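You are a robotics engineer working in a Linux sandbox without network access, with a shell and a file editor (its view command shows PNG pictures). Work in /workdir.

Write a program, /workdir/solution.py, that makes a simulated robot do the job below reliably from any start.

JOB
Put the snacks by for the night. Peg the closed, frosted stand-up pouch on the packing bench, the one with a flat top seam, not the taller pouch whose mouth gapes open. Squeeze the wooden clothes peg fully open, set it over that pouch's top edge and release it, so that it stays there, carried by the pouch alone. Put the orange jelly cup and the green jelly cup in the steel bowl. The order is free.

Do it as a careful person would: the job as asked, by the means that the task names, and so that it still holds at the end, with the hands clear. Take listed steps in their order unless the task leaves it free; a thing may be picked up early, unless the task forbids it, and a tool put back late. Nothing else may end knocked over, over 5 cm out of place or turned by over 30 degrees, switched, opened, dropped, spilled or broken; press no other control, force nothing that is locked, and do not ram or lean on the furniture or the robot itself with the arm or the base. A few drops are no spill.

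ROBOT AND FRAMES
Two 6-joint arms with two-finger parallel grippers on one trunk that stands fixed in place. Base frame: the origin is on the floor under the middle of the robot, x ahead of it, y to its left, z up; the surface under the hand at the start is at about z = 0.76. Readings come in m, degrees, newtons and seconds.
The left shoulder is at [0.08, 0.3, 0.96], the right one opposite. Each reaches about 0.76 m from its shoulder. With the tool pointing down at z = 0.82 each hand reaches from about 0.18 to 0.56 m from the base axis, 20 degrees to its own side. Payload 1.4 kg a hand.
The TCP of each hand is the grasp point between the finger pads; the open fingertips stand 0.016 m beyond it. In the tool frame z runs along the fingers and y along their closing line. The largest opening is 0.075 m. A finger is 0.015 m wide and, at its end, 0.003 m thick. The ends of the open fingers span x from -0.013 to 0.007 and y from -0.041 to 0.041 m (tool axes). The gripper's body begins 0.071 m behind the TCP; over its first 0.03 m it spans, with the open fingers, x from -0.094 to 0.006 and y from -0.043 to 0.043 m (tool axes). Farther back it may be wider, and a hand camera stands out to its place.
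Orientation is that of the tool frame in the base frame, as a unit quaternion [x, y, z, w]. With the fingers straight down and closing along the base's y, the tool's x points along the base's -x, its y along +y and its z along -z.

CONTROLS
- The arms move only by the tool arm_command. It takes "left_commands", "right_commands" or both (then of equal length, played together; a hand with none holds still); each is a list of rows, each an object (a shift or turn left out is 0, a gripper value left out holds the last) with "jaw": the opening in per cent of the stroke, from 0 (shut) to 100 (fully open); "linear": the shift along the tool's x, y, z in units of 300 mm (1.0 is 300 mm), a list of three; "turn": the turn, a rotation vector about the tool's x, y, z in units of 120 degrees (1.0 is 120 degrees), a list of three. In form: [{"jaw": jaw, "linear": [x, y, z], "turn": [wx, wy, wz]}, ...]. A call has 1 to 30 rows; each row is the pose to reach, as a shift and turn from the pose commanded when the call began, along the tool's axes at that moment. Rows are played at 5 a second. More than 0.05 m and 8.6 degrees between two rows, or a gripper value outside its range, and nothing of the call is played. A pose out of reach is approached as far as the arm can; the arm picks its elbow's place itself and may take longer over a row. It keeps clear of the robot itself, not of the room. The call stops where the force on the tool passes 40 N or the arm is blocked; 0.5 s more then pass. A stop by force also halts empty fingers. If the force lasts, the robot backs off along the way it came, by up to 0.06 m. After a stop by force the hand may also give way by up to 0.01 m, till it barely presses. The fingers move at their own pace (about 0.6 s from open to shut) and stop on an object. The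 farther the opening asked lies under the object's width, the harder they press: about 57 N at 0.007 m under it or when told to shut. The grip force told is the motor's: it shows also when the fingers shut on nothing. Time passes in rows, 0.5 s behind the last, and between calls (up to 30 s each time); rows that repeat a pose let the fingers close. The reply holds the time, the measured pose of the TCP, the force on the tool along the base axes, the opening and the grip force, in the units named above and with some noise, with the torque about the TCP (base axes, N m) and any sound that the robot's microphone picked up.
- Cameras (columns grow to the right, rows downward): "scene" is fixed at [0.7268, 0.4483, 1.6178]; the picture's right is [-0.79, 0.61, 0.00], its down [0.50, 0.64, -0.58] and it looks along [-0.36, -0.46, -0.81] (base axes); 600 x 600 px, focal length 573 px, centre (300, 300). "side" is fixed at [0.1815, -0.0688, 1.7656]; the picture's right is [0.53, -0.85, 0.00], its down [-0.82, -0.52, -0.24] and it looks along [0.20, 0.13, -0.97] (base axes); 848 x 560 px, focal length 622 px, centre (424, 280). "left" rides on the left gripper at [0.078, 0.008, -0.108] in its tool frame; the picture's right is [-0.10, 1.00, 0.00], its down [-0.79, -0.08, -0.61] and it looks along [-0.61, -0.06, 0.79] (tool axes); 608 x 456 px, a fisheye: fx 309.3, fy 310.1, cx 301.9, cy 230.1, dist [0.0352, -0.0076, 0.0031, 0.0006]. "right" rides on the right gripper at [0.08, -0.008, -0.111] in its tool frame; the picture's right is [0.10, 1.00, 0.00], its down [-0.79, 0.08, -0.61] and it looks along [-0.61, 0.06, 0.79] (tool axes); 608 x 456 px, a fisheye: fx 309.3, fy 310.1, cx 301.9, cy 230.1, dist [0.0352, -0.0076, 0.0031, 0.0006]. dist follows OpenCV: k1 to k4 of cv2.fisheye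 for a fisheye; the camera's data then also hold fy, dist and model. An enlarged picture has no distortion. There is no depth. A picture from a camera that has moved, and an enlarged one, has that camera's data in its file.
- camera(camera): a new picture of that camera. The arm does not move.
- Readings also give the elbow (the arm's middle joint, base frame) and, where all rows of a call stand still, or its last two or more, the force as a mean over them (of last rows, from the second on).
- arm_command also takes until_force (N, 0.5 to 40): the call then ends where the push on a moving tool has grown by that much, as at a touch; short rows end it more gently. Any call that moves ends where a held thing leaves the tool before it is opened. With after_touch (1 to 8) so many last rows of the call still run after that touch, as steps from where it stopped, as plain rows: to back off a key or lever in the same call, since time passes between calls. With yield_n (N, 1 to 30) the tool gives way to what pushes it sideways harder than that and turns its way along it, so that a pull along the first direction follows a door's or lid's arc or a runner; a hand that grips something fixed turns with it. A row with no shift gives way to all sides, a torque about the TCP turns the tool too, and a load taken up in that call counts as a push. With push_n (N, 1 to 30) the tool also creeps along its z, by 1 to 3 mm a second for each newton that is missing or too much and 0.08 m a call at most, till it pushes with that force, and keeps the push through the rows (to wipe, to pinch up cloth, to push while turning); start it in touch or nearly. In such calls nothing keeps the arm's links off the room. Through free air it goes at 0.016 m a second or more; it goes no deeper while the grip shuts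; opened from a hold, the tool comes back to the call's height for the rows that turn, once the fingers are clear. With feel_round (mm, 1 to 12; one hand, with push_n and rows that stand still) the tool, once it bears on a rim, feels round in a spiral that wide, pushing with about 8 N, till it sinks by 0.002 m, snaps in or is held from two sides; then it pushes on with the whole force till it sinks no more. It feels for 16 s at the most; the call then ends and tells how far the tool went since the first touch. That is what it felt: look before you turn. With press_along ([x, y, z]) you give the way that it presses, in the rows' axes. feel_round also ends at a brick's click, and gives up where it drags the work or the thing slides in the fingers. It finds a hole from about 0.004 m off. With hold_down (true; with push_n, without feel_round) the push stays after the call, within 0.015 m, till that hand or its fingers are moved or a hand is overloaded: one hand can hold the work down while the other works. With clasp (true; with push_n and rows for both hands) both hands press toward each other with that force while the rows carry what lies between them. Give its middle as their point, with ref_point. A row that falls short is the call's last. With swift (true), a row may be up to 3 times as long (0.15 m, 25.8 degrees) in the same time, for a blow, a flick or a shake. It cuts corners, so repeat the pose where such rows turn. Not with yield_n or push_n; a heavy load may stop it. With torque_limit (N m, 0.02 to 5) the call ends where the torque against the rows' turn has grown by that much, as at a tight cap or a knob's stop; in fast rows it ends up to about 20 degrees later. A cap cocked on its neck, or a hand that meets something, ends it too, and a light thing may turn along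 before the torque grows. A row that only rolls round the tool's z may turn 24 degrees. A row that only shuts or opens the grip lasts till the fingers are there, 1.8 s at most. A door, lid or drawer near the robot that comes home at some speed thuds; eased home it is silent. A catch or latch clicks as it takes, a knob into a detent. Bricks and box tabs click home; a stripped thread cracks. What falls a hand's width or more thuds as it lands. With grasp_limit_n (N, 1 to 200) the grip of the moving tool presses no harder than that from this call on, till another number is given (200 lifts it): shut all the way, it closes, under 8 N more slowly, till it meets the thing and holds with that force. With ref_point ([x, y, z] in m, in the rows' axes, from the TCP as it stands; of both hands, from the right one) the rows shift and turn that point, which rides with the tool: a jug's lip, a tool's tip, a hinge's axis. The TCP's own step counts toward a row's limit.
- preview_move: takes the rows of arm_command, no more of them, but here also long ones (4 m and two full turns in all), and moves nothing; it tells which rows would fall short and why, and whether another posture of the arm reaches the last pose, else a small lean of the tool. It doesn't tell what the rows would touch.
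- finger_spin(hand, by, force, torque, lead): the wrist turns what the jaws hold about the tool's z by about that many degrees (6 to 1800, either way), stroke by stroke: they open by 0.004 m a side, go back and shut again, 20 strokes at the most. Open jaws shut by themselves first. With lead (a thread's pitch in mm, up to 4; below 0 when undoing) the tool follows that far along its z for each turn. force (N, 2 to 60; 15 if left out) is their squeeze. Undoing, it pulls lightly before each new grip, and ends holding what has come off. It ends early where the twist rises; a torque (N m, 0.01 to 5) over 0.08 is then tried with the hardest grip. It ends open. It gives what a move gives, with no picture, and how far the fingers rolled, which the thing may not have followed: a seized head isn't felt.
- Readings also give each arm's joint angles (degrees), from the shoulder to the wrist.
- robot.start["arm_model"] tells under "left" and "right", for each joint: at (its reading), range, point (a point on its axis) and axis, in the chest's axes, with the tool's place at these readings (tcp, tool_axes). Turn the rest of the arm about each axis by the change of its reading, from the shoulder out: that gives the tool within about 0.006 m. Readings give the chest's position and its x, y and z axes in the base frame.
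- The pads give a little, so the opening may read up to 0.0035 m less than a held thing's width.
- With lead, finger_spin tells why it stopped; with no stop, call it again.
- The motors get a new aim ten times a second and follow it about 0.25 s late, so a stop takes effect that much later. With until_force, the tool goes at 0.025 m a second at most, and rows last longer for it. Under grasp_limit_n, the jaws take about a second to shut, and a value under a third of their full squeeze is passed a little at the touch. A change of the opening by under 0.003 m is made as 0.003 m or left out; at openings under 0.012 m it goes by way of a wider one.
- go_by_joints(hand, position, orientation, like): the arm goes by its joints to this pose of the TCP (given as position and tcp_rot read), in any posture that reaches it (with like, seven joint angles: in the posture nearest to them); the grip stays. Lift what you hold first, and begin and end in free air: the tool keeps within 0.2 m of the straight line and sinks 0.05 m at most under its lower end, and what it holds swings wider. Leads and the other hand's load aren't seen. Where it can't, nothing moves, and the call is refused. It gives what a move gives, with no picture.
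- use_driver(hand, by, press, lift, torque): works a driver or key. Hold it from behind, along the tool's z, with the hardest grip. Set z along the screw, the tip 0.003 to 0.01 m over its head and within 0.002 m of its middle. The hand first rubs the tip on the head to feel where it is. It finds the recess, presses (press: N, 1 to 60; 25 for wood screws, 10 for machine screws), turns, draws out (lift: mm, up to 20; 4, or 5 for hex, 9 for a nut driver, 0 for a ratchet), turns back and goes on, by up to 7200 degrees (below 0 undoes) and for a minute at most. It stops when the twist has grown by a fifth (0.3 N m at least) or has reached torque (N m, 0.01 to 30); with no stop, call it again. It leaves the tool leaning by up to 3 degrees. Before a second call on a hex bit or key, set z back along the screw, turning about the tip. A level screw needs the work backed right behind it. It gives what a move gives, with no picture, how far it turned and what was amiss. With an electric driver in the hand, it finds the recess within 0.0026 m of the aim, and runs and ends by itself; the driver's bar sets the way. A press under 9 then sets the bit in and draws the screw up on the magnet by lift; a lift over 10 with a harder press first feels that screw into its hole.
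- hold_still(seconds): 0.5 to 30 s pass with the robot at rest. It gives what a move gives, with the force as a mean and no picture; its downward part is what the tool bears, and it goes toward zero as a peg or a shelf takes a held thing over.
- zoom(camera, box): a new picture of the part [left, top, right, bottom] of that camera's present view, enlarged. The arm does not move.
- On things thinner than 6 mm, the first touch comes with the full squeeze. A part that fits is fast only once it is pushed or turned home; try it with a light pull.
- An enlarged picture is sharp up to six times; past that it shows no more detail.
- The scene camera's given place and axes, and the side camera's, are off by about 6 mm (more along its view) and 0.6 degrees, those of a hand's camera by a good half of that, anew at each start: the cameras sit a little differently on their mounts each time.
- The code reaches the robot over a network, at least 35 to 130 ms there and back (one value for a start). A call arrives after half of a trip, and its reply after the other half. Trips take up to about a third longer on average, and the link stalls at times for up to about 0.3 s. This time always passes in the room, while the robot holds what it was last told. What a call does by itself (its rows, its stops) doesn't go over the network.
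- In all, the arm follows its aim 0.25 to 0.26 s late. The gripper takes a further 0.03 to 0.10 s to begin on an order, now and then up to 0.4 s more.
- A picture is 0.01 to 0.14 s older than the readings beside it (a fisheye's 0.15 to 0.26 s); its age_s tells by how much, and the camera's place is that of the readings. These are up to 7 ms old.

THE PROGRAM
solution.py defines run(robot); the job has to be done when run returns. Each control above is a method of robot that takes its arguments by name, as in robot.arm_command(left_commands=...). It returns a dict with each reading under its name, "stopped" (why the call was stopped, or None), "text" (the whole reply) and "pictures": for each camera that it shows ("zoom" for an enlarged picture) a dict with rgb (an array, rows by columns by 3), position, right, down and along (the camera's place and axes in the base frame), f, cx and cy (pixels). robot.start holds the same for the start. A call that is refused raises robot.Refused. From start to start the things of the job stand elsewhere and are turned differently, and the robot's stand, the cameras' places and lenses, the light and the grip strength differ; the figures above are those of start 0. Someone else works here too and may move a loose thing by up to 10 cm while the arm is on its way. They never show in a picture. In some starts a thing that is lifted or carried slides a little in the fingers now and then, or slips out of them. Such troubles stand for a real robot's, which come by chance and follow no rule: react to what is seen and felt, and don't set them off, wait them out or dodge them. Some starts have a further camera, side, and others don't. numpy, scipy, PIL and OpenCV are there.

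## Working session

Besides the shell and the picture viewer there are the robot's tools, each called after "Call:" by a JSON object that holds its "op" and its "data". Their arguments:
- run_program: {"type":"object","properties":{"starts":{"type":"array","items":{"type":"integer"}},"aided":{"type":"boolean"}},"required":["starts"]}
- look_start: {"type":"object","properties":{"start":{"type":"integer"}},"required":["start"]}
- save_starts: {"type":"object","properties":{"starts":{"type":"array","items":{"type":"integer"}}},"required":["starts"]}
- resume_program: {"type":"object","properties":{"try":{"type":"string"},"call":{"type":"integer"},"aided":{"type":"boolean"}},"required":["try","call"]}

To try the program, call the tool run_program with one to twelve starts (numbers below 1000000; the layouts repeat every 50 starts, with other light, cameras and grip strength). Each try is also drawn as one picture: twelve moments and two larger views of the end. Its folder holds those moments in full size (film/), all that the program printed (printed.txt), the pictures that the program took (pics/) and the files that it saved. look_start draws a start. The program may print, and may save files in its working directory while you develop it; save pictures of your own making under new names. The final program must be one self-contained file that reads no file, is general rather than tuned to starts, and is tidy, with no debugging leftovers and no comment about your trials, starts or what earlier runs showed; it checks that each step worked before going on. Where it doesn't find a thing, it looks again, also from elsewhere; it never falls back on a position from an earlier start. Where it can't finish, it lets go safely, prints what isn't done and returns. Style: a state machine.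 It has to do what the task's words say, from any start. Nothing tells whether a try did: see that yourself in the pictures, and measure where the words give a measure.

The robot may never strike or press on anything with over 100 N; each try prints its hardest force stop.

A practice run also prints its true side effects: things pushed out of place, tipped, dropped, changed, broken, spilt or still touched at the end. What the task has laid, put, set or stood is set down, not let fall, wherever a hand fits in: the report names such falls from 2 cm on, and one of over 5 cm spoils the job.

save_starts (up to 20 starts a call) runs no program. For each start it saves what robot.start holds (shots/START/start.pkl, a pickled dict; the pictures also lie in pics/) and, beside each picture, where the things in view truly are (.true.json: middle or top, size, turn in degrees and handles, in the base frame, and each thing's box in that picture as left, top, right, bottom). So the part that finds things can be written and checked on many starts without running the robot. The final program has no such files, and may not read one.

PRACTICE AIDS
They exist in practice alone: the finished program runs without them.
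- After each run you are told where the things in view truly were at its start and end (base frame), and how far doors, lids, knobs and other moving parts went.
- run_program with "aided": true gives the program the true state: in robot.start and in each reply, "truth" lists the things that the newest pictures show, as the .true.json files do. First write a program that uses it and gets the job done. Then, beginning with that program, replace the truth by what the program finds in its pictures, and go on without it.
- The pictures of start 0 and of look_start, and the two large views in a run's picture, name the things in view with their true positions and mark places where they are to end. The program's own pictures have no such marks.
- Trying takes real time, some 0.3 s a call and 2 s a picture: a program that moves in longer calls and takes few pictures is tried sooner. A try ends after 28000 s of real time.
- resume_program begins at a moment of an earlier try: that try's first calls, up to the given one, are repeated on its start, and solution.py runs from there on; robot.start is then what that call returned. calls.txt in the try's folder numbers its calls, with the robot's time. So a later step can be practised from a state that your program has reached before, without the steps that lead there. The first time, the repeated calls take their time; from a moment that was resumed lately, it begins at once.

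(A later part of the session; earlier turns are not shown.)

```bash
cd /workdir && ls && cat build.sh && wc -l src/*.py && cat todo.txt noside.txt
```

```text
__pycache__
build.sh
dev.py
e1.py
e10.py
e11.py
e12.py
e13.py
e14.py
e15.py
e16.py
e17.py
e18.py
e19.py
e2.py
e3.py
e4.py
e5.py
e6.py
e7.py
e8.py
e9.py
ed.py
exp.sh
exp_head.py
kin.py
lab.py
lg.sh
lying.pkl
mode.txt
mont.py
mouth.py
noside.txt
o1.txt
o2.txt
p1.py
pics
rings.pkl
runs
shots
show.py
solution.py
src
src_old1
src_old2
st.sh
start0
strip.py
t1.py
t10.py
t11.py
t12.py
t13.py
t14.py
t15.py
t16.py
t17.py
t18.py
t19.py
t2.py
t20.py
t21.py
t22.py
t23.py
t24.py
t25.py
t26.py
t27.py
t28.py
t29.py
t3.py
t30.py
t31.py
t32.py
t33.py
t34.py
t35.py
t36.py
t4.py
t40.py
t41.py
t42.py
t43.py
t44.py
t45.py
t5.py
t6.py
t7.py
t8.py
t9.py
todo.txt
truth.py
v
x_rel.py
x_slip.py
x_stroke.py
#!/bin/sh
cd /workdir
if [ "$1" = final ]; then cat src/[a-y]_*.py > solution.py; else cat src/*.py > solution.py; fi
python3 -c "import ast;ast.parse(open('solution.py').read())" && wc -l solution.py
  137 src/a_geometry.py
  412 src/b_vision.py
  228 src/c_arm.py
  263 src/d_plan.py
  583 src/e_job.py
  101 src/z_debug.py
 1724 total
peg
half
```

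```bash
cd /workdir && cat src/a_geometry.py src/c_arm.py
```

```text
"""Puts both jelly cups in the steel bowl and pegs the closed wafer-roll pouch.

Poses are 4 x 4 matrices in the base frame. Lengths are in metres, angles in degrees.
"""
import itertools
import operator

import cv2
import numpy as np
from scipy.ndimage import binary_fill_holes, map_coordinates
from scipy.optimize import least_squares
from scipy.spatial.transform import Rotation

# ------------------------------------------------------------------ geometry

X, Y, Z = 0, 1, 2
UP = np.array([0.0, 0.0, 1.0])
norm, inverse = np.linalg.norm, np.linalg.inv
first, second = operator.itemgetter(0), operator.itemgetter(1)


def pose(position, rotation=np.eye(3)):
    position = np.asarray(position, float)
    result = np.zeros(np.broadcast_shapes(position.shape[:-1], rotation.shape[:-2]) + (4, 4))
    result[..., :3, :3], result[..., :3, 3], result[..., 3, 3] = rotation, position, 1
    return result


def shift(x=0.0, y=0.0, z=0.0):
    return pose(np.stack(np.broadcast_arrays(x, y, z), -1))


def turn(axis, degrees):
    angle = np.radians(degrees)
    result = pose(np.zeros(np.shape(angle) + (3,)))
    i, j = (axis + 1) % 3, (axis + 2) % 3
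    result[..., i, i] = result[..., j, j] = np.cos(angle)
    result[..., j, i], result[..., i, j] = np.sin(angle), -np.sin(angle)
    return result


def twist(step):
    """The pose for a shift (first three numbers) and a rotation vector (last three)."""
    return pose(step[:3], Rotation.from_rotvec(step[3:], degrees=True).as_matrix())


def untwist(frame):
    return np.r_[frame[:3, 3], Rotation.from_matrix(frame[:3, :3]).as_rotvec(degrees=True)]


def at(frame):
    return frame[..., :3, 3]


def carry(frame, points):
    """Points given in a frame, expressed in that frame's parent."""
    return np.asarray(points) @ np.swapaxes(frame[..., :3, :3], -1, -2) + at(frame)[..., None, :]


def heading(frame):
    return np.degrees(np.arctan2(frame[1, X], frame[0, X]))


def apart(a, b):
    """The level distance between two poses."""
    return norm(at(a)[..., :2] - at(b)[..., :2], axis=-1)


def grid(*values):
    """All combinations of the values, one array for each argument."""
    return np.array(list(itertools.product(*values)), float).T


def circle(radius, height=0.0, count=36):
    return carry(turn(Z, np.arange(count) * 360 / count), [[radius, 0, height]])[:, 0]


# ------------------------------------------------------------------ the things of the job

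BENCH = 0.76

# Jelly cup: stands on its flange. Origin in the middle of the flange.
CUP = [circle(0.0195, 0.0005),
       np.r_[circle(0.0145, 0.001), circle(0.012, 0.016), circle(0.007, 0.0225)]]

# Bowl: part of a sphere with a flat bottom. Origin in the middle of the rim.
BOWL_RIM, BOWL_SPHERE, BOWL_HEIGHT, BOWL_DEPTH = 0.1, 0.094, 0.09, 0.087

# Peg: origin at the hinge, x toward the mouth, y along the hinge.
PEG_HALF, PEG_OPEN, PEG_ON_SEAM = np.array([0.036, 0.005, 0.006]), 12.0, 4.5

# Closed pouch: origin amid the upper ends of its wafer rolls, x along the seam.
ROLLS_HEIGHT, POUCH_HEIGHT = 0.1045, 0.159
SEAM = shift(0, 0.0011, POUCH_HEIGHT - ROLLS_HEIGHT) @ turn(Z, 2.8)  # the middle of its top edge
ROLL_ENDS = 0.001 * np.array([
    [-29.7, -12.5, -1.3], [-14.0, -11.7, -0.8], [0.3, -11.7, 0.0], [13.5, -10.7, -1.3],
    [32.0, -11.0, 1.3], [-38.0, 0.7, 0.1], [-21.2, -0.3, -0.3], [-8.6, 1.3, 0.7],
    [7.2, 0.4, 1.0], [23.2, -0.8, -1.3], [36.8, -1.2, -0.2], [-31.1, 11.5, -0.8],
    [-14.5, 11.3, 1.1], [0.1, 11.8, 0.2], [14.5, 10.5, 0.8], [29.4, 12.3, 0.7]])

# Heat sealer, only an obstacle: half size of its base, and its raised lever seen from there.
SEALER_HALF = np.array([0.16, 0.04, 0.04])
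SEALER_LEVER = shift(-0.017, 0, 0.102) @ turn(Y, 20)


CUPS = ('green', 'orange')
MOUTH = shift(PEG_HALF[X])

# The ways in which each thing can rest, seen from a level frame on the bench under it.
RESTS = {
    'peg': [shift(z=PEG_HALF[Y if roll % 180 else Z]) @ turn(X, roll) for roll in range(0, 360, 90)],
    'bowl': [shift(z=BOWL_HEIGHT)],
    'pouch': [shift(z=ROLLS_HEIGHT)],
    **dict.fromkeys(CUPS, [shift(), shift(z=0.0177) @ turn(Y, 115), shift(z=0.0225) @ turn(Y, 180)]),
}


def footprint(name, place):
    """The level frame on the bench under a thing, and the way it rests there."""
    rest = max(RESTS[name], key=lambda rest: rest[Z, :3] @ place[Z, :3])
    return shift(*at(place)[:2], BENCH) @ turn(Z, heading(place @ inverse(rest))), rest


def settle(name, place):
    """The nearest pose in which a thing rests on the bench."""
    foot, rest = footprint(name, place)
    return foot @ rest


def peg_slats(opening=0.0):
    """The peg's two slats as convex pieces."""
    profile = [(0.036, 0), (0.036, 0.006), (-0.036, 0.006), (-0.036, 0.004), (0, 0)]
    slat = np.array([(x, y, z) for x, z in profile for y in (-0.005, 0.005)])
    slat = carry(turn(Y, -opening / 2), slat)
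    return [slat, slat * [1, 1, -1]]


# ------------------------------------------------------------------ the arms

class Setback(Exception):
    """A step did not work; the job goes on from a safe state."""


class BadGrip(Setback):
    """What the hand holds has to be set down and taken anew."""


class Slide(Exception):
    """The open peg has slid between the fingers and has to be measured anew."""


UPPER_ARM, FOREARM, WRIST, CRANK, HAND = 0.264, (0.245, 0.06), 0.074, 0.044, 0.1663
LIMITS = np.array([[-148, 173], [-88, 118], [2, 175], [-88, 88], [2, 178], [-118, 118]])
PLAY = np.array([0.17, 0.52, 0.24, 0.24, 0.2, 0.3])  # how far each joint stops short of its aim
HOME = np.array([-5.0, 3, 82, 78, 90, 0])
STROKE = 0.075
CAMERA = np.array([0.08, 0, -0.11])
PADS = shift(-0.001, 0, 0.011)  # where the fingers bear on a small thing
FINGERS_DOWN = turn(Y, 180)

# Balls that cover the hand: x, y, z in the tool frame and radius. A finger's y counts from its pad.
FINGER_BALLS = 0.001 * np.array([
    (4, 2, 14, 2), (-4, 2, 14, 2), (3, 3, 4, 3.5), (-13, 3, 4, 3.5), (2, 5, -8, 5), (-23, 5, -8, 5),
    (-1, 8, -25, 8), (-22, 8, -25, 9), (-45, 8, -28, 8), (-5, 12, -45, 12), (-33, 12, -45, 13),
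    (-60, 10, -42, 11), (-85, 10, -48, 10)])
BODY_BALLS = 0.001 * np.array(
    [(x, y, -84, 21) for x in (-78, -44, -10) for y in (-25, 0, 25)]
    + [(-44, 0, z, 38) for z in (-110, -150, -190, -230)]
    + [(-85, 0, -100, 25), (25, 0, -126, 16), (55, 0, -122, 16), (87, 0, -119, 28)])


class Arm:
    """Kinematics, body model and motion of one arm."""

    def __init__(self, link, name):
        self.link, self.name, self.side = link, name, 1 if name == 'left' else -1
        self.command, self.lead = self.tool, np.zeros(6)  # lead: how far the aim is into each joint's play
        self.held = None

    @property
    def tool(self):
        readings = self.link.readings
        rotation = Rotation.from_quat(readings[f'{self.name}_tcp_rot']).as_matrix()
        return pose(readings[f'{self.name}_position'], rotation)

    @property
    def joints(self):
        return self.solve(self.tool)[0]

    @property
    def width(self):
        return self.link.readings[f'{self.name}_width']

    @property
    def squeeze(self):
        return self.link.readings[f'{self.name}_grasp_force']

    def frames(self, joints):
        """The frames of shoulder, elbow, wrist, knuckle and tool."""
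        q, side = np.moveaxis(joints, -1, 0), self.side
        shoulder = shift(0.06, 0.3 * side, 0.96) @ turn(Z, -side * q[0]) @ shift(0.02)
        elbow = shoulder @ turn(Y, q[1]) @ shift(z=UPPER_ARM)
        wrist = elbow @ turn(Y, q[2] - 90) @ shift(FOREARM[0], 0, FOREARM[1])
        knuckle = wrist @ turn(Y, q[3]) @ shift(WRIST)
        tool = knuckle @ turn(Z, side * (q[4] - 90)) @ turn(X, -side * q[5]) @ turn(Y, 90) @ shift(CRANK, 0, HAND)
        return shoulder, elbow, wrist, knuckle, tool

    def solve(self, tool):
        """Joint angles for tool poses, and the slack left: degrees to a limit or millimetres of reach."""
        knuckle = at(tool @ shift(-CRANK, 0, -HAND)) - [0.06, 0.3 * self.side, 0.96]
        yaw = np.degrees(np.arctan2(knuckle[..., Y], knuckle[..., X]))
        local = turn(Z, -yaw) @ tool
        pitch = np.arctan2(-local[..., Z, Z], local[..., X, Z])
        out = norm(knuckle[..., :2], axis=-1) - 0.02 - WRIST * np.cos(pitch)
        up = knuckle[..., Z] + WRIST * np.sin(pitch)
        span, fore = np.hypot(out, up), np.hypot(*FOREARM)
        bend = np.arccos(np.clip((span ** 2 - UPPER_ARM ** 2 - fore ** 2) / (2 * UPPER_ARM * fore), -1, 1))
        lift = np.degrees(np.arctan2(out, up) - np.arctan2(fore * np.sin(bend), UPPER_ARM + fore * np.cos(bend)))
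        elbow = np.degrees(bend + np.arctan2(FOREARM[1], FOREARM[0]))
        swing = np.degrees(np.arcsin(np.clip(local[..., Y, Z], -1, 1)))
        rest = turn(Z, -swing) @ turn(Y, -np.degrees(pitch)) @ local @ turn(Y, -90)
        roll = np.degrees(np.arctan2(rest[..., Z, Y], rest[..., Y, Y]))
        joints = np.stack([-self.side * yaw, lift, elbow, np.degrees(pitch) + 90 - lift - elbow,
                           90 + self.side * swing, -self.side * roll], -1)
        room = np.minimum(joints - LIMITS[:, 0], LIMITS[:, 1] - joints).min(-1)
        return joints, np.minimum(room, 1000 * (UPPER_ARM + fore - span))

    def balls(self, joints, width, load=None):
        """Middles and radii of balls that cover the hand and its load, then nine for the limbs."""
        shoulder, elbow, wrist, knuckle, tool = self.frames(joints)
        finger = FINGER_BALLS + [0, width / 2, 0, 0]
        hand = np.r_[np.stack([finger, finger * [1, -1, 1, 1]], 1).reshape(-1, 4), BODY_BALLS]
        if load is not None:
            hand = np.r_[hand, load.balls]
        limbs = [at(a) + (at(b) - at(a)) * share for a, b in ((shoulder, elbow), (elbow, wrist))
                 for share in (0.25, 0.5, 0.75, 1)] + [at(knuckle @ shift(z=0.065))]
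        radii = np.r_[hand[:, 3] + 0.04 * norm(hand[:, :3], axis=1), np.full(len(limbs), 0.055)]
        return np.concatenate([carry(tool, hand[:, :3]), np.stack(limbs, -2)], -2), radii

    def play(self, poses, jaw=None, **options):
        """Sends the poses as rows. Returns why the robot stopped, or None."""
        for begin in range(0, len(poses), 30):
            steps = [untwist(inverse(self.command) @ target) for target in poses[begin:begin + 30]]
            rows = [{'linear': list(step[:3] / 0.3), 'turn': list(step[3:] / 120)} for step in steps]
            if jaw is not None:
                rows[0]['jaw'] = jaw
            stopped = self.link.move(**{f'{self.name}_commands': rows}, **options)
            if stopped:
                self.command, self.lead = self.tool, np.zeros(6)
                return stopped
            aims = np.array([self.command, *poses[begin:begin + 30]])
            for change in np.diff(self.solve(aims)[0], axis=0):
                self.lead = np.clip(self.lead + change, -PLAY, PLAY)
            self.command = aims[-1]
        return None

    def follow(self, stations, pace=1.0, **options):
        """Goes through the joint positions, easing in and out. Returns why it stopped, or None."""
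        path = through([self.solve(self.command)[0], *stations], 40)
        tools = self.frames(path)[-1]
        steps = np.array([untwist(step) for step in inverse(tools[:-1]) @ tools[1:]])
        rows = np.maximum(norm(steps[:, :3], axis=1) / 0.03, norm(steps[:, 3:], axis=1) / 5.2) / pace
        clock = np.r_[0, np.cumsum(rows + 1e-9)]
        count = int(clock[-1]) + 1
        times = clock[-1] * (1 - np.cos(np.pi * np.r_[1:count + 1, count] / count)) / 2
        joints = np.stack([np.interp(times, clock, angle) for angle in path.T], -1)
        return self.play(self.frames(joints)[-1], **options)

    def advance(self, changes, pace=0.5, **options):
        """Turns the joints by a series of changes, aiming farther by the play of those that reverse."""
        aims, lead = [self.solve(self.command)[0]], self.lead
        for change in changes:
            slack = np.where(abs(change) > 0.005, np.sign(change) * PLAY - lead, 0)
            aims += [aims[-1] + slack, aims[-1] + slack + change]
            lead = lead + slack
        return self.follow(aims[1:], pace, **options)

    def line(self, goal, pace=0.5, **options):
        """Goes straight to a pose."""
        start = self.tool
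        step = untwist(inverse(start) @ goal)
        count = int(norm(step[:3]) / 0.015) + 1
        path, slack = self.solve(np.array([start @ twist(step * k / count) for k in range(count + 1)]))
        if slack[-1] < 0:
            raise Setback(f'the {self.name} arm cannot reach')
        return self.advance(np.diff(path, axis=0) * (np.ptp(path, axis=0) > 0.07), pace, **options)

    def stroke(self, point, direction, distance, drop):
        """Lifts a point of the tool and brings it down again, a distance aside and a drop lower.

        The shoulder alone does the lifting, so that a blocked stroke pushes only downward.
        All joints arrive from the same side each time, so that friction spoils the stroke least.
        """
        aim, movers = self.solve(self.command)[0], np.eye(6)[[0, 1, 3]]
        spots = at(self.frames(np.r_[[aim], aim + 0.1 * movers])[-1] @ point)
        level = direction @ inverse(spots[1:] - spots[0]) @ movers * 0.1 * (abs(distance) > 0.0004)
        rise = 0.1 * movers[1] / (spots[2] - spots[0])[Z]
        goal, up = aim + distance * level - drop * rise + (PLAY - self.lead) * movers[1], 0.025 * rise
        stations = [aim, aim + up, goal + up + 0.006 * level, goal + up, goal + up / 2, goal]
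        return self.play(self.frames(through(stations, 5)[1:])[-1])

    def place(self, goal, within=0.0025, pace=0.5):
        """Goes straight to a pose and corrects until the readings agree."""
        for _ in range(5):
            error = untwist(inverse(self.tool) @ goal)
            if norm(error[:3]) < within and norm(error[3:]) < 1.5:
                return
            stopped = self.line(goal, pace)
            if stopped:
                raise Setback(f'the {self.name} arm stopped: {stopped}')

    def grip(self, width, force=200):
        self.play([self.command] * 3, 100 * width / STROKE, grasp_limit_n=force)
        return self.width


def through(stations, count):
    """Evenly spaced joint positions along a chain of stations."""
    legs = [np.linspace(a, b, count, endpoint=False) for a, b in zip(stations, stations[1:])]
    return np.concatenate([*legs, stations[-1:]])


class Link:
    """The robot's latest readings, and its cameras with their corrections."""

    def __init__(self, robot):
        self.robot, self.readings = robot, robot.start
        self.arms = {name: Arm(self, name) for name in ('left', 'right')}
        pictures = robot.start['pictures']
        self.fixed = [name for name in ('side', 'scene') if name in pictures]
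        self.gains = {name: white_balance(picture) for name, picture in pictures.items()}
        self.lenses = {name: Lens(picture) for name, picture in pictures.items()}
        self.mounts = {name: inverse(arm.tool) @ self.lenses[name].frame for name, arm in self.arms.items()}
        self.offsets = {name: np.zeros(3) for name in pictures}  # of a hand's camera: in the tool frame

    def move(self, **arguments):
        self.readings = self.robot.arm_command(**arguments)
        return self.readings['stopped']

    def correct(self, camera, frame):
        axes = self.arms[camera].tool[:3, :3] if camera in self.arms else np.eye(3)
        return pose(axes @ self.offsets[camera]) @ frame

    def lens(self, camera):
        lens = Lens(self.lenses[camera].data)
        if camera in self.arms:
            lens.frame = self.arms[camera].tool @ self.mounts[camera]
        lens.frame = self.correct(camera, lens.frame)
        return lens

    def look(self, camera, point=None, radius=None):
        """A new picture: the whole view, or enlarged around a point."""
        if point is None:
            picture = self.robot.camera(camera=camera)['pictures'][camera]
        else:
            lens = self.lens(camera)
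            half = np.clip(radius * lens.scale(point), 20, lens.size.min() / 2)
            middle = np.clip(lens.project(point), half, lens.size - half)
            box = [int(edge) for edge in (*(middle - half), *(middle + half))]
            picture = self.robot.zoom(camera=camera, box=box)['pictures']['zoom']
        view = View(picture, self.gains[camera])
        view.frame = self.correct(camera, view.frame)
        return view
```

```bash
cd /workdir && cat src/b_vision.py
```

```text
# ------------------------------------------------------------------ seeing

COLOURS = {  # ranges of hue, saturation and value
    'green': ((118, 170), (0.42, 1), (0.12, 1)),
    'orange': ((12, 36), (0.42, 1), (0.12, 1)),
    'wood': ((30, 55), (0.21, 0.8), (0.12, 1)),
    'rolls': ((62, 116), (0.25, 1), (0.15, 1)),
    'teal': ((165, 195), (0.25, 0.7), (0.2, 1)),
    'bench': ((196, 216), (0.33, 1), (0.2, 1)),
    'grey': ((0, 360), (0, 0.3), (0, 1)),
}
BENCH_BLUE = np.array([0.59, 1.0, 1.26])


class Lens:
    """A camera's place and projection."""

    def __init__(self, picture):
        self.data = picture
        self.size = np.array(picture['rgb'].shape[1::-1])
        self.frame = pose(picture['position'], np.stack([picture[k] for k in ('right', 'down', 'along')], 1))

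    def project(self, points):
        local = (np.asarray(points) - at(self.frame)) @ self.frame[:3, :3]
        radius = norm(local[..., :2], axis=-1, keepdims=True) + 1e-12
        angle = np.minimum(np.arctan2(radius, local[..., 2:]), 1.5)
        if self.data.get('model') == 'fisheye':
            spread = angle * np.polyval([*self.data['dist'][::-1], 1], angle ** 2)
        else:
            spread = np.tan(angle)
        focal = [self.data['f'], self.data.get('fy', self.data['f'])]
        centre = [self.data['cx'] - 0.5, self.data['cy'] - 0.5]
        return local[..., :2] / radius * spread * focal + centre

    def scale(self, point):
        """Pixels per metre at a point."""
        return self.data['f'] / norm(point - at(self.frame))

    def shows(self, points):
        pixels = self.project(points)
        return ((pixels > 1) & (pixels < self.size - 2)).all(-1)


class View(Lens):
    """A picture with its camera."""

    def __init__(self, picture, gain=1.0):
        super().__init__(picture)
        self.rgb = cv2.GaussianBlur(np.float32(picture['rgb'] * gain / 255), (0, 0), 0.7).clip(0, 1)
        self.hsv = cv2.cvtColor(self.rgb, cv2.COLOR_RGB2HSV)

    def read(self, image, points):
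        """The image's values where the points appear, zero outside the picture."""
        pixels = np.moveaxis(self.project(points), -1, 0)[::-1]
        return map_coordinates(image, pixels, np.float32, order=1)

    def flatten(self, image, frame, half, step):
        """The image laid onto a square in the frame's xy plane."""
        ticks = np.arange(-round(half / step), round(half / step) + 1) * step
        x, y = np.meshgrid(ticks, ticks)
        return self.read(image, carry(frame, np.stack([x, y, 0 * x], -1)))

    def colour(self, name):
        low, high = np.array(COLOURS[name], float).T
        return cv2.inRange(self.hsv, low, high) // 255


def white_balance(picture):
    """Gains that bring the bench's blue close to its usual hue."""
    view = View(picture)
    blue = view.rgb[cv2.inRange(view.hsv, (185, 0.3, 0.35), (225, 0.8, 1)) > 0]
    if len(blue) < 1000:
        return np.ones(3)
    blue = np.median(blue, 0)
    return (BENCH_BLUE * blue[1] / blue) ** 0.85


def disc(radius):
    return cv2.getStructuringElement(cv2.MORPH_ELLIPSE, (2 * int(round(radius)) + 1,) * 2)


def grow(mask, pixels):
    return cv2.dilate(mask.astype(np.uint8), disc(pixels))


def sharpen(view, mask):
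    """Moves a mask's edge to halfway between the colours on either side of it."""
    inside, outside = cv2.erode(mask, disc(2)), 1 - grow(mask, 3)
    unlike = []
    for part in (inside, outside):
        colour = cv2.GaussianBlur(view.rgb * part[..., None], (0, 0), 3)
        weight = cv2.GaussianBlur(np.float32(part), (0, 0), 3)[..., None] + 1e-9
        unlike.append(norm(view.rgb - colour / weight, axis=-1))
    return inside | (1 - outside) & (unlike[0] < unlike[1])


def blobs(view, colour, height, around, half, step=0.001):
    """Patches of a colour on a level plane, as (pose, length, width, area)."""
    plane = shift(around[0], around[1], height)
    flat = (view.flatten(view.colour(colour), plane, half, step) > 0.5).astype(np.uint8)
    flat = cv2.morphologyEx(flat, cv2.MORPH_CLOSE, np.ones((3, 3)))
    for contour in cv2.findContours(flat, cv2.RETR_EXTERNAL, cv2.CHAIN_APPROX_SIMPLE)[0]:
        (column, row), sides, angle = cv2.minAreaRect(contour)
        place = plane @ shift(column * step - half, row * step - half)
        yield (place @ turn(Z, angle + 90 * (sides[1] > sides[0])), max(sides) * step,
               min(sides) * step, cv2.contourArea(contour) * step ** 2)


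def stencil(flat, points, step):
    """For each spot of a flattened image, the image's mean over the points laid around that spot."""
    cells = np.round(np.asarray(points)[:, :2] / step).astype(int)
    border, size = abs(cells).max(), len(flat)
    padded = np.pad(flat, border)
    return sum(padded[row:row + size, column:column + size] for column, row in cells + border) / len(cells)


def peaks(votes, least, spacing, step):
    """Up to three highest spots of a flattened image, as (shift from its middle, row, column)."""
    votes, middle = np.float32(votes), len(votes) // 2
    for _ in range(3):
        row, column = np.unravel_index(votes.argmax(), votes.shape)
        if votes[row, column] > least:
            yield shift((column - middle) * step, (row - middle) * step), row, column
        cv2.circle(votes, (int(column), int(row)), round(spacing / step), 0, -1)


def outline(view, pieces, frame, spacing):
    """Points, in the body's frame, on the outline of a body made of convex pieces."""
    flats = [view.project(carry(frame, piece)).astype(np.float32) for piece in pieces]
    hulls = [cv2.convexHull(flat, returnPoints=False)[:, 0] for flat in flats]
    result = []
    for k, (piece, hull) in enumerate(zip(pieces, hulls)):
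        points = np.concatenate([np.linspace(a, b, int(norm(b - a) / spacing) + 1, endpoint=False)
                                 for a, b in zip(piece[hull], piece[np.roll(hull, 1)])])
        others = [flats[j][hulls[j]] for j in range(len(pieces)) if j != k]
        result += [point for point, pixel in zip(points, view.project(carry(frame, points)))
                   if all(cv2.pointPolygonTest(other, tuple(pixel), True) < -1 for other in others)]
    return np.array(result)


def soften(errors):
    """Residuals whose squares grow only slowly for outliers."""
    return np.sign(errors) * np.sqrt(np.log1p(errors ** 2))


def refine(residuals, start):
    """Least squares on parameters that are counted in their own standard deviations."""
    def total(x):
        return np.r_[residuals(x), x]

    def slope(x):
        return np.stack([(total(x + d) - total(x - d)) / 0.02 for d in 0.01 * np.eye(len(x))], 1)

    return least_squares(total, start, slope, method='lm', max_nfev=25).x


def fit_outline(view, mask, hidden, pieces, guess, doubt, grain=0.0004):
    """Moves a body until its outline lies on the mask's edge.

    doubt: how far the guess may be off, as a twist in the body's frame.
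    Returns the pose and the share of the outline that agrees with the picture.
    """
    mask = mask.astype(np.uint8)
    edge = (cv2.distanceTransform(1 - mask, cv2.DIST_L2, 0) - cv2.distanceTransform(mask, cv2.DIST_L2, 0)
            + mask - 0.5) / view.scale(at(guess))
    grain = max(grain, 0.8 / view.scale(at(guess)))
    step, doubt = np.zeros(6), np.array(doubt, float)
    for tolerance in (8 * grain, 3 * grain, grain, grain):
        frame = guess @ twist(step * doubt)
        every = outline(view, pieces, frame, 3 * grain)
        placed = carry(frame, every)
        points = every[view.shows(placed) & (view.read(hidden, placed) < 0.5)]
        if len(points) < 12:
            return guess, 0.0

        def errors(step):
            return view.read(edge, carry(guess @ twist(step * doubt), points))

        step = refine(lambda step: 12 / np.sqrt(len(points)) * soften(errors(step) / tolerance), step)
    agreeing = np.sum(abs(errors(step)) < 2 * grain)
    return guess @ twist(step * doubt), agreeing / max(len(points), 0.5 * len(every))


def rough_cups(view, colour, around, half):
    """Patches that may be the cup: vivid, or amid bare bench. The likeliest first."""
    middle, rated = grid(*[np.linspace(-0.012, 0.012, 7)] * 2, [0.012]).T, []
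    for place, length, width, area in blobs(view, colour, BENCH + 0.008, around, half):
        if 0.018 < length < 0.06 and width > 0.013 and area > 0.0002 and area > 0.55 * length * width:
            cup = pose([*at(place)[:2], BENCH])
            vivid = np.percentile(view.read(view.hsv[..., 1], carry(cup, middle)), 85)
            rated.append((2 * vivid + view.read(view.colour('bench'), carry(cup, circle(0.035))).mean(), cup))
    return [cup for rating, cup in sorted(rated, key=first, reverse=True) if rating > 1.25]


def rough_pegs(view, around, half, step=0.002):
    """Wooden bars of the peg's length, the likeliest first."""
    plane = shift(around[0], around[1], BENCH + PEG_HALF[Z])
    wood = view.flatten(view.colour('wood') * (view.rgb[..., 1] - view.rgb[..., 2]), plane, half, step)
    wood = np.minimum(wood, 0.18) / 0.18
    bare = stencil(view.flatten(view.colour('bench'), plane, half, step), circle(0.045, count=16), step)
    thirds = [grid(middle + np.array([-0.008, 0, 0.008]), (-0.002, 0.002), [0]).T for middle in (-0.023, 0, 0.023)]
    flanks = [grid(np.linspace(-0.03, 0.03, 5), [side], [0]).T for side in (-0.018, 0.018)]
    flanks += [grid(end * np.array([0.042, 0.048, 0.054]), [0], [0]).T for end in (-1, 1)]
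    turns = turn(Z, np.arange(0, 180, 7.5))
    votes = np.array([np.min([stencil(wood, carry(turned, part), step) for part in thirds], 0)
                      - 0.5 * np.sum([stencil(wood, carry(turned, part), step) for part in flanks], 0)
                      for turned in turns])
    return [plane @ spot @ turns[votes[:, row, column].argmax()]
            for spot, row, column in peaks(votes.max(0) * (0.4 + bare), 0.15, 0.04, step)]


def rough_pouches(view, around, half):
    return [pose([*at(place)[:2], BENCH + ROLLS_HEIGHT]) for place, length, width, area
            in blobs(view, 'rolls', BENCH + 0.065, around, half, 0.002) if area > 0.0012 and length < 0.25]


def rough_bowls(view, around, half, step=0.004):
    """The circle on the rim's level that is grey inside and coloured outside."""
    plane, grey = shift(around[0], around[1], BENCH + BOWL_HEIGHT), view.colour('grey')
    inside, outside = (view.flatten(image, plane, half + BOWL_RIM, step) for image in (grey, 1 - grey))
    votes = np.mean([stencil(inside, [0.92 * point], step) * stencil(outside, [1.08 * point], step)
                     for point in circle(BOWL_RIM)], 0)
    return [plane @ spot for spot, row, column in peaks(votes, 0.35, 0.1, step)][:1]


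def cup_in_bowl(view, colour, bowl, step=0.002):
    """Where a patch of the cup's colour lies on the steel of the bowl's bottom, or None."""
    plane = bowl @ shift(z=0.01 - BOWL_DEPTH)
    sight = at(view.frame) - at(plane)
    if sight[Z] < 0.9 * norm(sight[:2]):
        return None
    jelly, steel = (view.flatten(view.colour(name), plane, 0.1, step) for name in (colour, 'grey'))
    votes = stencil(jelly, np.r_[circle(0.004, count=4), circle(0.008, count=8)], step)
    votes *= stencil(steel, circle(0.028, count=16), step)
    return next((plane @ spot @ shift(z=-0.01) for spot, row, column in peaks(votes, 0.25, 0.02, step)
                 if norm(at(spot)) < 0.065), None)


def find_sealer(views):
    """The middle of the sealer's teal base, or None."""
    base = SEALER_HALF * grid(np.linspace(-1, 1, 12), (-1, 0, 1), (-1, 0, 1)).T
    lever = carry(SEALER_LEVER, grid(np.linspace(-0.05, 0.15, 10), (-0.015, 0, 0.015), (-0.01, 0.01)).T)
    x, y = grid(np.arange(0.5, 1.0, 0.01), np.arange(-0.7, 0.0, 0.01))
    places = shift(x, y, BENCH + SEALER_HALF[Z])
    points = carry(places, np.r_[base, lever])
    votes = sum(view.read(view.colour('teal') - view.colour('bench').astype(np.float32), points).mean(1)
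                for view in views)
    return places[votes.argmax()] if votes.max() > 0.1 else None


def fit_cup(view, colour, guess, doubt):
    scale = view.scale(at(guess))
    near = np.zeros(view.rgb.shape[:2], np.uint8)
    cv2.circle(near, np.int32(view.project(at(guess) + 0.008 * UP)), int(0.03 * scale), 1, -1)
    body = cv2.morphologyEx(view.colour(colour) & near, cv2.MORPH_CLOSE, disc(0.002 * scale))
    body = binary_fill_holes(body)
    near = grow(body, 0.004 * scale)
    mask = binary_fill_holes(body | near & (view.rgb[..., 0] > 0.62 * view.rgb[..., 2]))
    return fit_outline(view, mask, 0 * near, CUP, guess, doubt, 0.0005)


def fit_any_cup(view, colour, foot, doubt):
    """Fits the cup standing on its flange or, if that fits badly, in the other ways it can rest."""
    upright, lying, inverted = RESTS[colour]
    place, quality = fit_cup(view, colour, foot @ upright, doubt)
    if quality > 0.8:
        return place, quality
    guesses = [foot @ inverted, *(foot @ turn(Z, np.arange(0, 360, 45)) @ lying)]
    tipped = max((fit_cup(view, colour, guess, np.r_[doubt[:3], 10, 3, 10]) for guess in guesses), key=second)
    return tipped if tipped[1] > quality + 0.15 else (place, quality)


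def fit_bowl(view, guess, doubt):
    grey = cv2.morphologyEx(view.colour('grey'), cv2.MORPH_CLOSE, disc(0.004 * view.scale(at(guess))))
    return fit_outline(view, grey, 0 * grey, [circle(BOWL_RIM, count=72)], guess, doubt, 0.0015)


def wood_masks(view, scale):
    """Where the peg is, and where something dark may hide it."""
    wood = cv2.morphologyEx(view.colour('wood'), cv2.MORPH_OPEN, disc(0.0003 * scale))
    wood = binary_fill_holes(sharpen(view, wood))
    return wood, cv2.erode(np.uint8(~wood & (view.hsv[..., 2] < 0.4)), disc(0.0007 * scale))


def fit_peg(view, guess, doubt, opening=0.0):
    wood, hidden = wood_masks(view, view.scale(at(guess)))
    return fit_outline(view, wood, hidden, peg_slats(opening), guess, doubt, 0.0003)


def fit_lying_peg(view, guess, doubt):
    """Fits the peg on the bench, whose blue also sets off the shaded sides."""
    scale = view.scale(at(guess))
    wood, hidden = wood_masks(view, scale)
    whole = grow(wood, 0.012 * scale) & (view.rgb[..., 0] > 0.75 * view.rgb[..., 2])
    whole = binary_fill_holes(cv2.morphologyEx(whole, cv2.MORPH_CLOSE, disc(0.0012 * scale)))
    nearer = pose(0.07 * (at(view.frame) - at(guess))) @ guess
    return max((fit_outline(view, mask, hidden & ~mask, peg_slats(), start, doubt, 0.0003)
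                for mask, start in ((whole, guess), (whole, nearer), (wood, guess))), key=second)


def fork_evidence(view, peg):
    """Above zero if the gap between the peg's tails shows at its -x end, below if at its +x end."""
    facing = np.sign(carry(inverse(peg), [at(view.frame)])[0, Y]) * PEG_HALF[Y]

    def shade(along, across):
        points = carry(peg, grid(along, [facing], across).T)
        red, blue = (np.log(view.read(view.rgb[..., channel], points) + 0.05) for channel in (0, 2))
        return np.stack([red, 2 * (red - blue)], 1)

    oddness = []
    for end in (-1, 1):
        wood = np.median(shade(end * np.linspace(0.006, 0.014, 9), (-0.004, -0.003, 0.003, 0.004)), 0)
        gap = shade(end * np.linspace(0.02, 0.034, 15), (-0.002, -0.0015, -0.001, 0.001, 0.0015, 0.002))
        oddness.append(norm(gap - wood, axis=1).mean())
    return oddness[0] - oddness[1]


def orient_peg(view, peg):
    """The same pose with the peg's mouth and hinge the right way round."""
    ways = [peg @ turn(Z, yaw) @ turn(X, roll) for roll in (0, 90) for yaw in (0, 180)]
    return max(ways, key=lambda way: fork_evidence(view, way))


def peg_cover(view, guess, reach):
    """The largest share of the clamped peg that shows as wood near a guess, with none beside its jaws."""
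    wood = np.float32(wood_masks(view, view.scale(at(guess)))[0])
    ticks = np.arange(-reach, reach, 0.001)
    moves = grid(ticks, ticks, [0]).T @ view.frame[:3, :3].T
    pegs = (pose(moves) @ guess)[:, None] @ turn(Y, np.arange(-12, 13, 3))
    slat = carry(turn(Y, -PEG_ON_SEAM / 2), grid(np.linspace(-0.02, 0.032, 14), [0], [0.004]).T)
    flanks = grid(np.linspace(0.02, 0.036, 5), [0], (-0.012, 0.012)).T
    inside, beside = (view.read(wood, carry(pegs, points)).mean(-1) for points in (np.r_[slat, slat * [1, 1, -1]], flanks))
    return np.max(inside * (beside < 0.6))


def find_fingertips(view, tool, width):
    """Where the corners of both fingertips appear, near where they should be; or None."""
    blue, green, red = view.rgb[..., 2], view.rgb[..., 1], view.rgb[..., 0]
    brightness = view.hsv[..., 2] + 3 * np.maximum(np.maximum(red, green) - blue - 0.04, 0)
    half, step, tips = 0.016, 0.0001, []
    for side in (-1, 1):
        plane = tool @ shift(0.006, side * (width / 2 + 0.0016), 0.016) @ turn(Y, -31)
        flat = view.flatten(brightness, plane, half, step)
        dark = np.uint8(flat < np.mean(np.percentile(flat, (2, 60))))
        labels = cv2.connectedComponents(cv2.morphologyEx(dark, cv2.MORPH_OPEN, disc(3)))[1]
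        base = labels[:, 0][labels[:, 0] > 0]
        if not len(base):
            return None
        rows, columns = np.nonzero(labels == np.bincount(base).argmax())
        seen = np.array([columns.max(), rows[columns > columns.max() - 8].mean()]) * step - half
        tips.append((at(plane), at(plane @ shift(*seen))))
    return np.swapaxes(tips, 0, 1)


def ring_likeness(view, frame, half, step):
    """How much each spot of a square in the frame's xy plane looks like the end of a wafer roll."""
    flat = view.flatten(view.rgb[..., 1] - 0.6 * view.rgb[..., 2], frame, half, step)
    ticks = np.arange(-round(0.006 / step), round(0.006 / step) + 1) * step
    radius = np.hypot(*np.meshgrid(ticks, ticks))
    hole, wall = radius < 0.0031, (radius > 0.0039) & (radius < 0.006)

    def mean(image, where):
        return cv2.filter2D(image, -1, np.float32(where / where.sum()))

    variance = np.maximum(mean(flat ** 2, hole | wall) - mean(flat, hole | wall) ** 2, 0)
    return (mean(flat, wall) - mean(flat, hole)) / (2.2 * np.sqrt(variance + 1.5e-4))


def match_pouch(view, guess, reach, headings, step=0.0005):
    """Slides and turns the pattern of roll ends around a guess to where it fits best."""
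    border = round(0.045 / step)
    likeness = cv2.dilate(ring_likeness(view, guess, reach + 0.045, step), disc(0.0012 / step))
    turns = turn(Z, np.array(headings))
    votes = np.array([stencil(likeness, carry(turned, ROLL_ENDS), step)[border:-border, border:-border]
                      for turned in turns])
    spot, row, column = next(peaks(votes.max(0), -np.inf, reach, step))
    return guess @ spot @ turns[votes[:, row, column].argmax()]


def fit_pouch(view, guess, doubt, step=0.0002):
    """Refines the pouch's pose on its roll ends; returns it and the share of them that agree."""
    x, doubt = np.zeros(6), np.array(doubt, float)
    for reach in (0.003, 0.002, 0.0015):
        frame, count, ends, spots = guess @ twist(x * doubt), round(reach / step), [], []
        for end in ROLL_ENDS:
            likeness = ring_likeness(view, frame @ pose(end), reach + 0.006, step)[30:-30, 30:-30]
            row, column = np.unravel_index(likeness.argmax(), likeness.shape)
            if likeness.max() > 0.5:
                ends.append(end)
                spots.append(end + [(column - count) * step, (row - count) * step, 0])
        if len(ends) < 5:
            return guess, 0.0
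        pixels = view.project(carry(frame, spots))

        def errors(x):
            return (view.project(carry(guess @ twist(x * doubt), ends)) - pixels) / view.scale(at(guess))

        x = refine(lambda x: 4 * soften(errors(x).ravel() / (0.25 * reach)), x)
    return guess @ twist(x * doubt), np.sum(norm(errors(x), axis=1) < 0.0007) / len(ROLL_ENDS)


def seek_pouch(view, guess, reach):
    """Fits the pouch from close by, also nearer or farther than guessed if that agrees better."""
    sight, best = at(view.frame) - at(guess), (guess, 0.0)
    for rise in (0, 0.01, -0.01, 0.02):
        rough = match_pouch(view, pose(rise * sight / sight[Z]) @ guess, reach, range(-10, 11, 2))
        best = max(best, fit_pouch(view, rough, (0.005, 0.005, 0.008, 3, 3, 3)), key=second)
        if best[1] > 0.65:
            break
    return best
```

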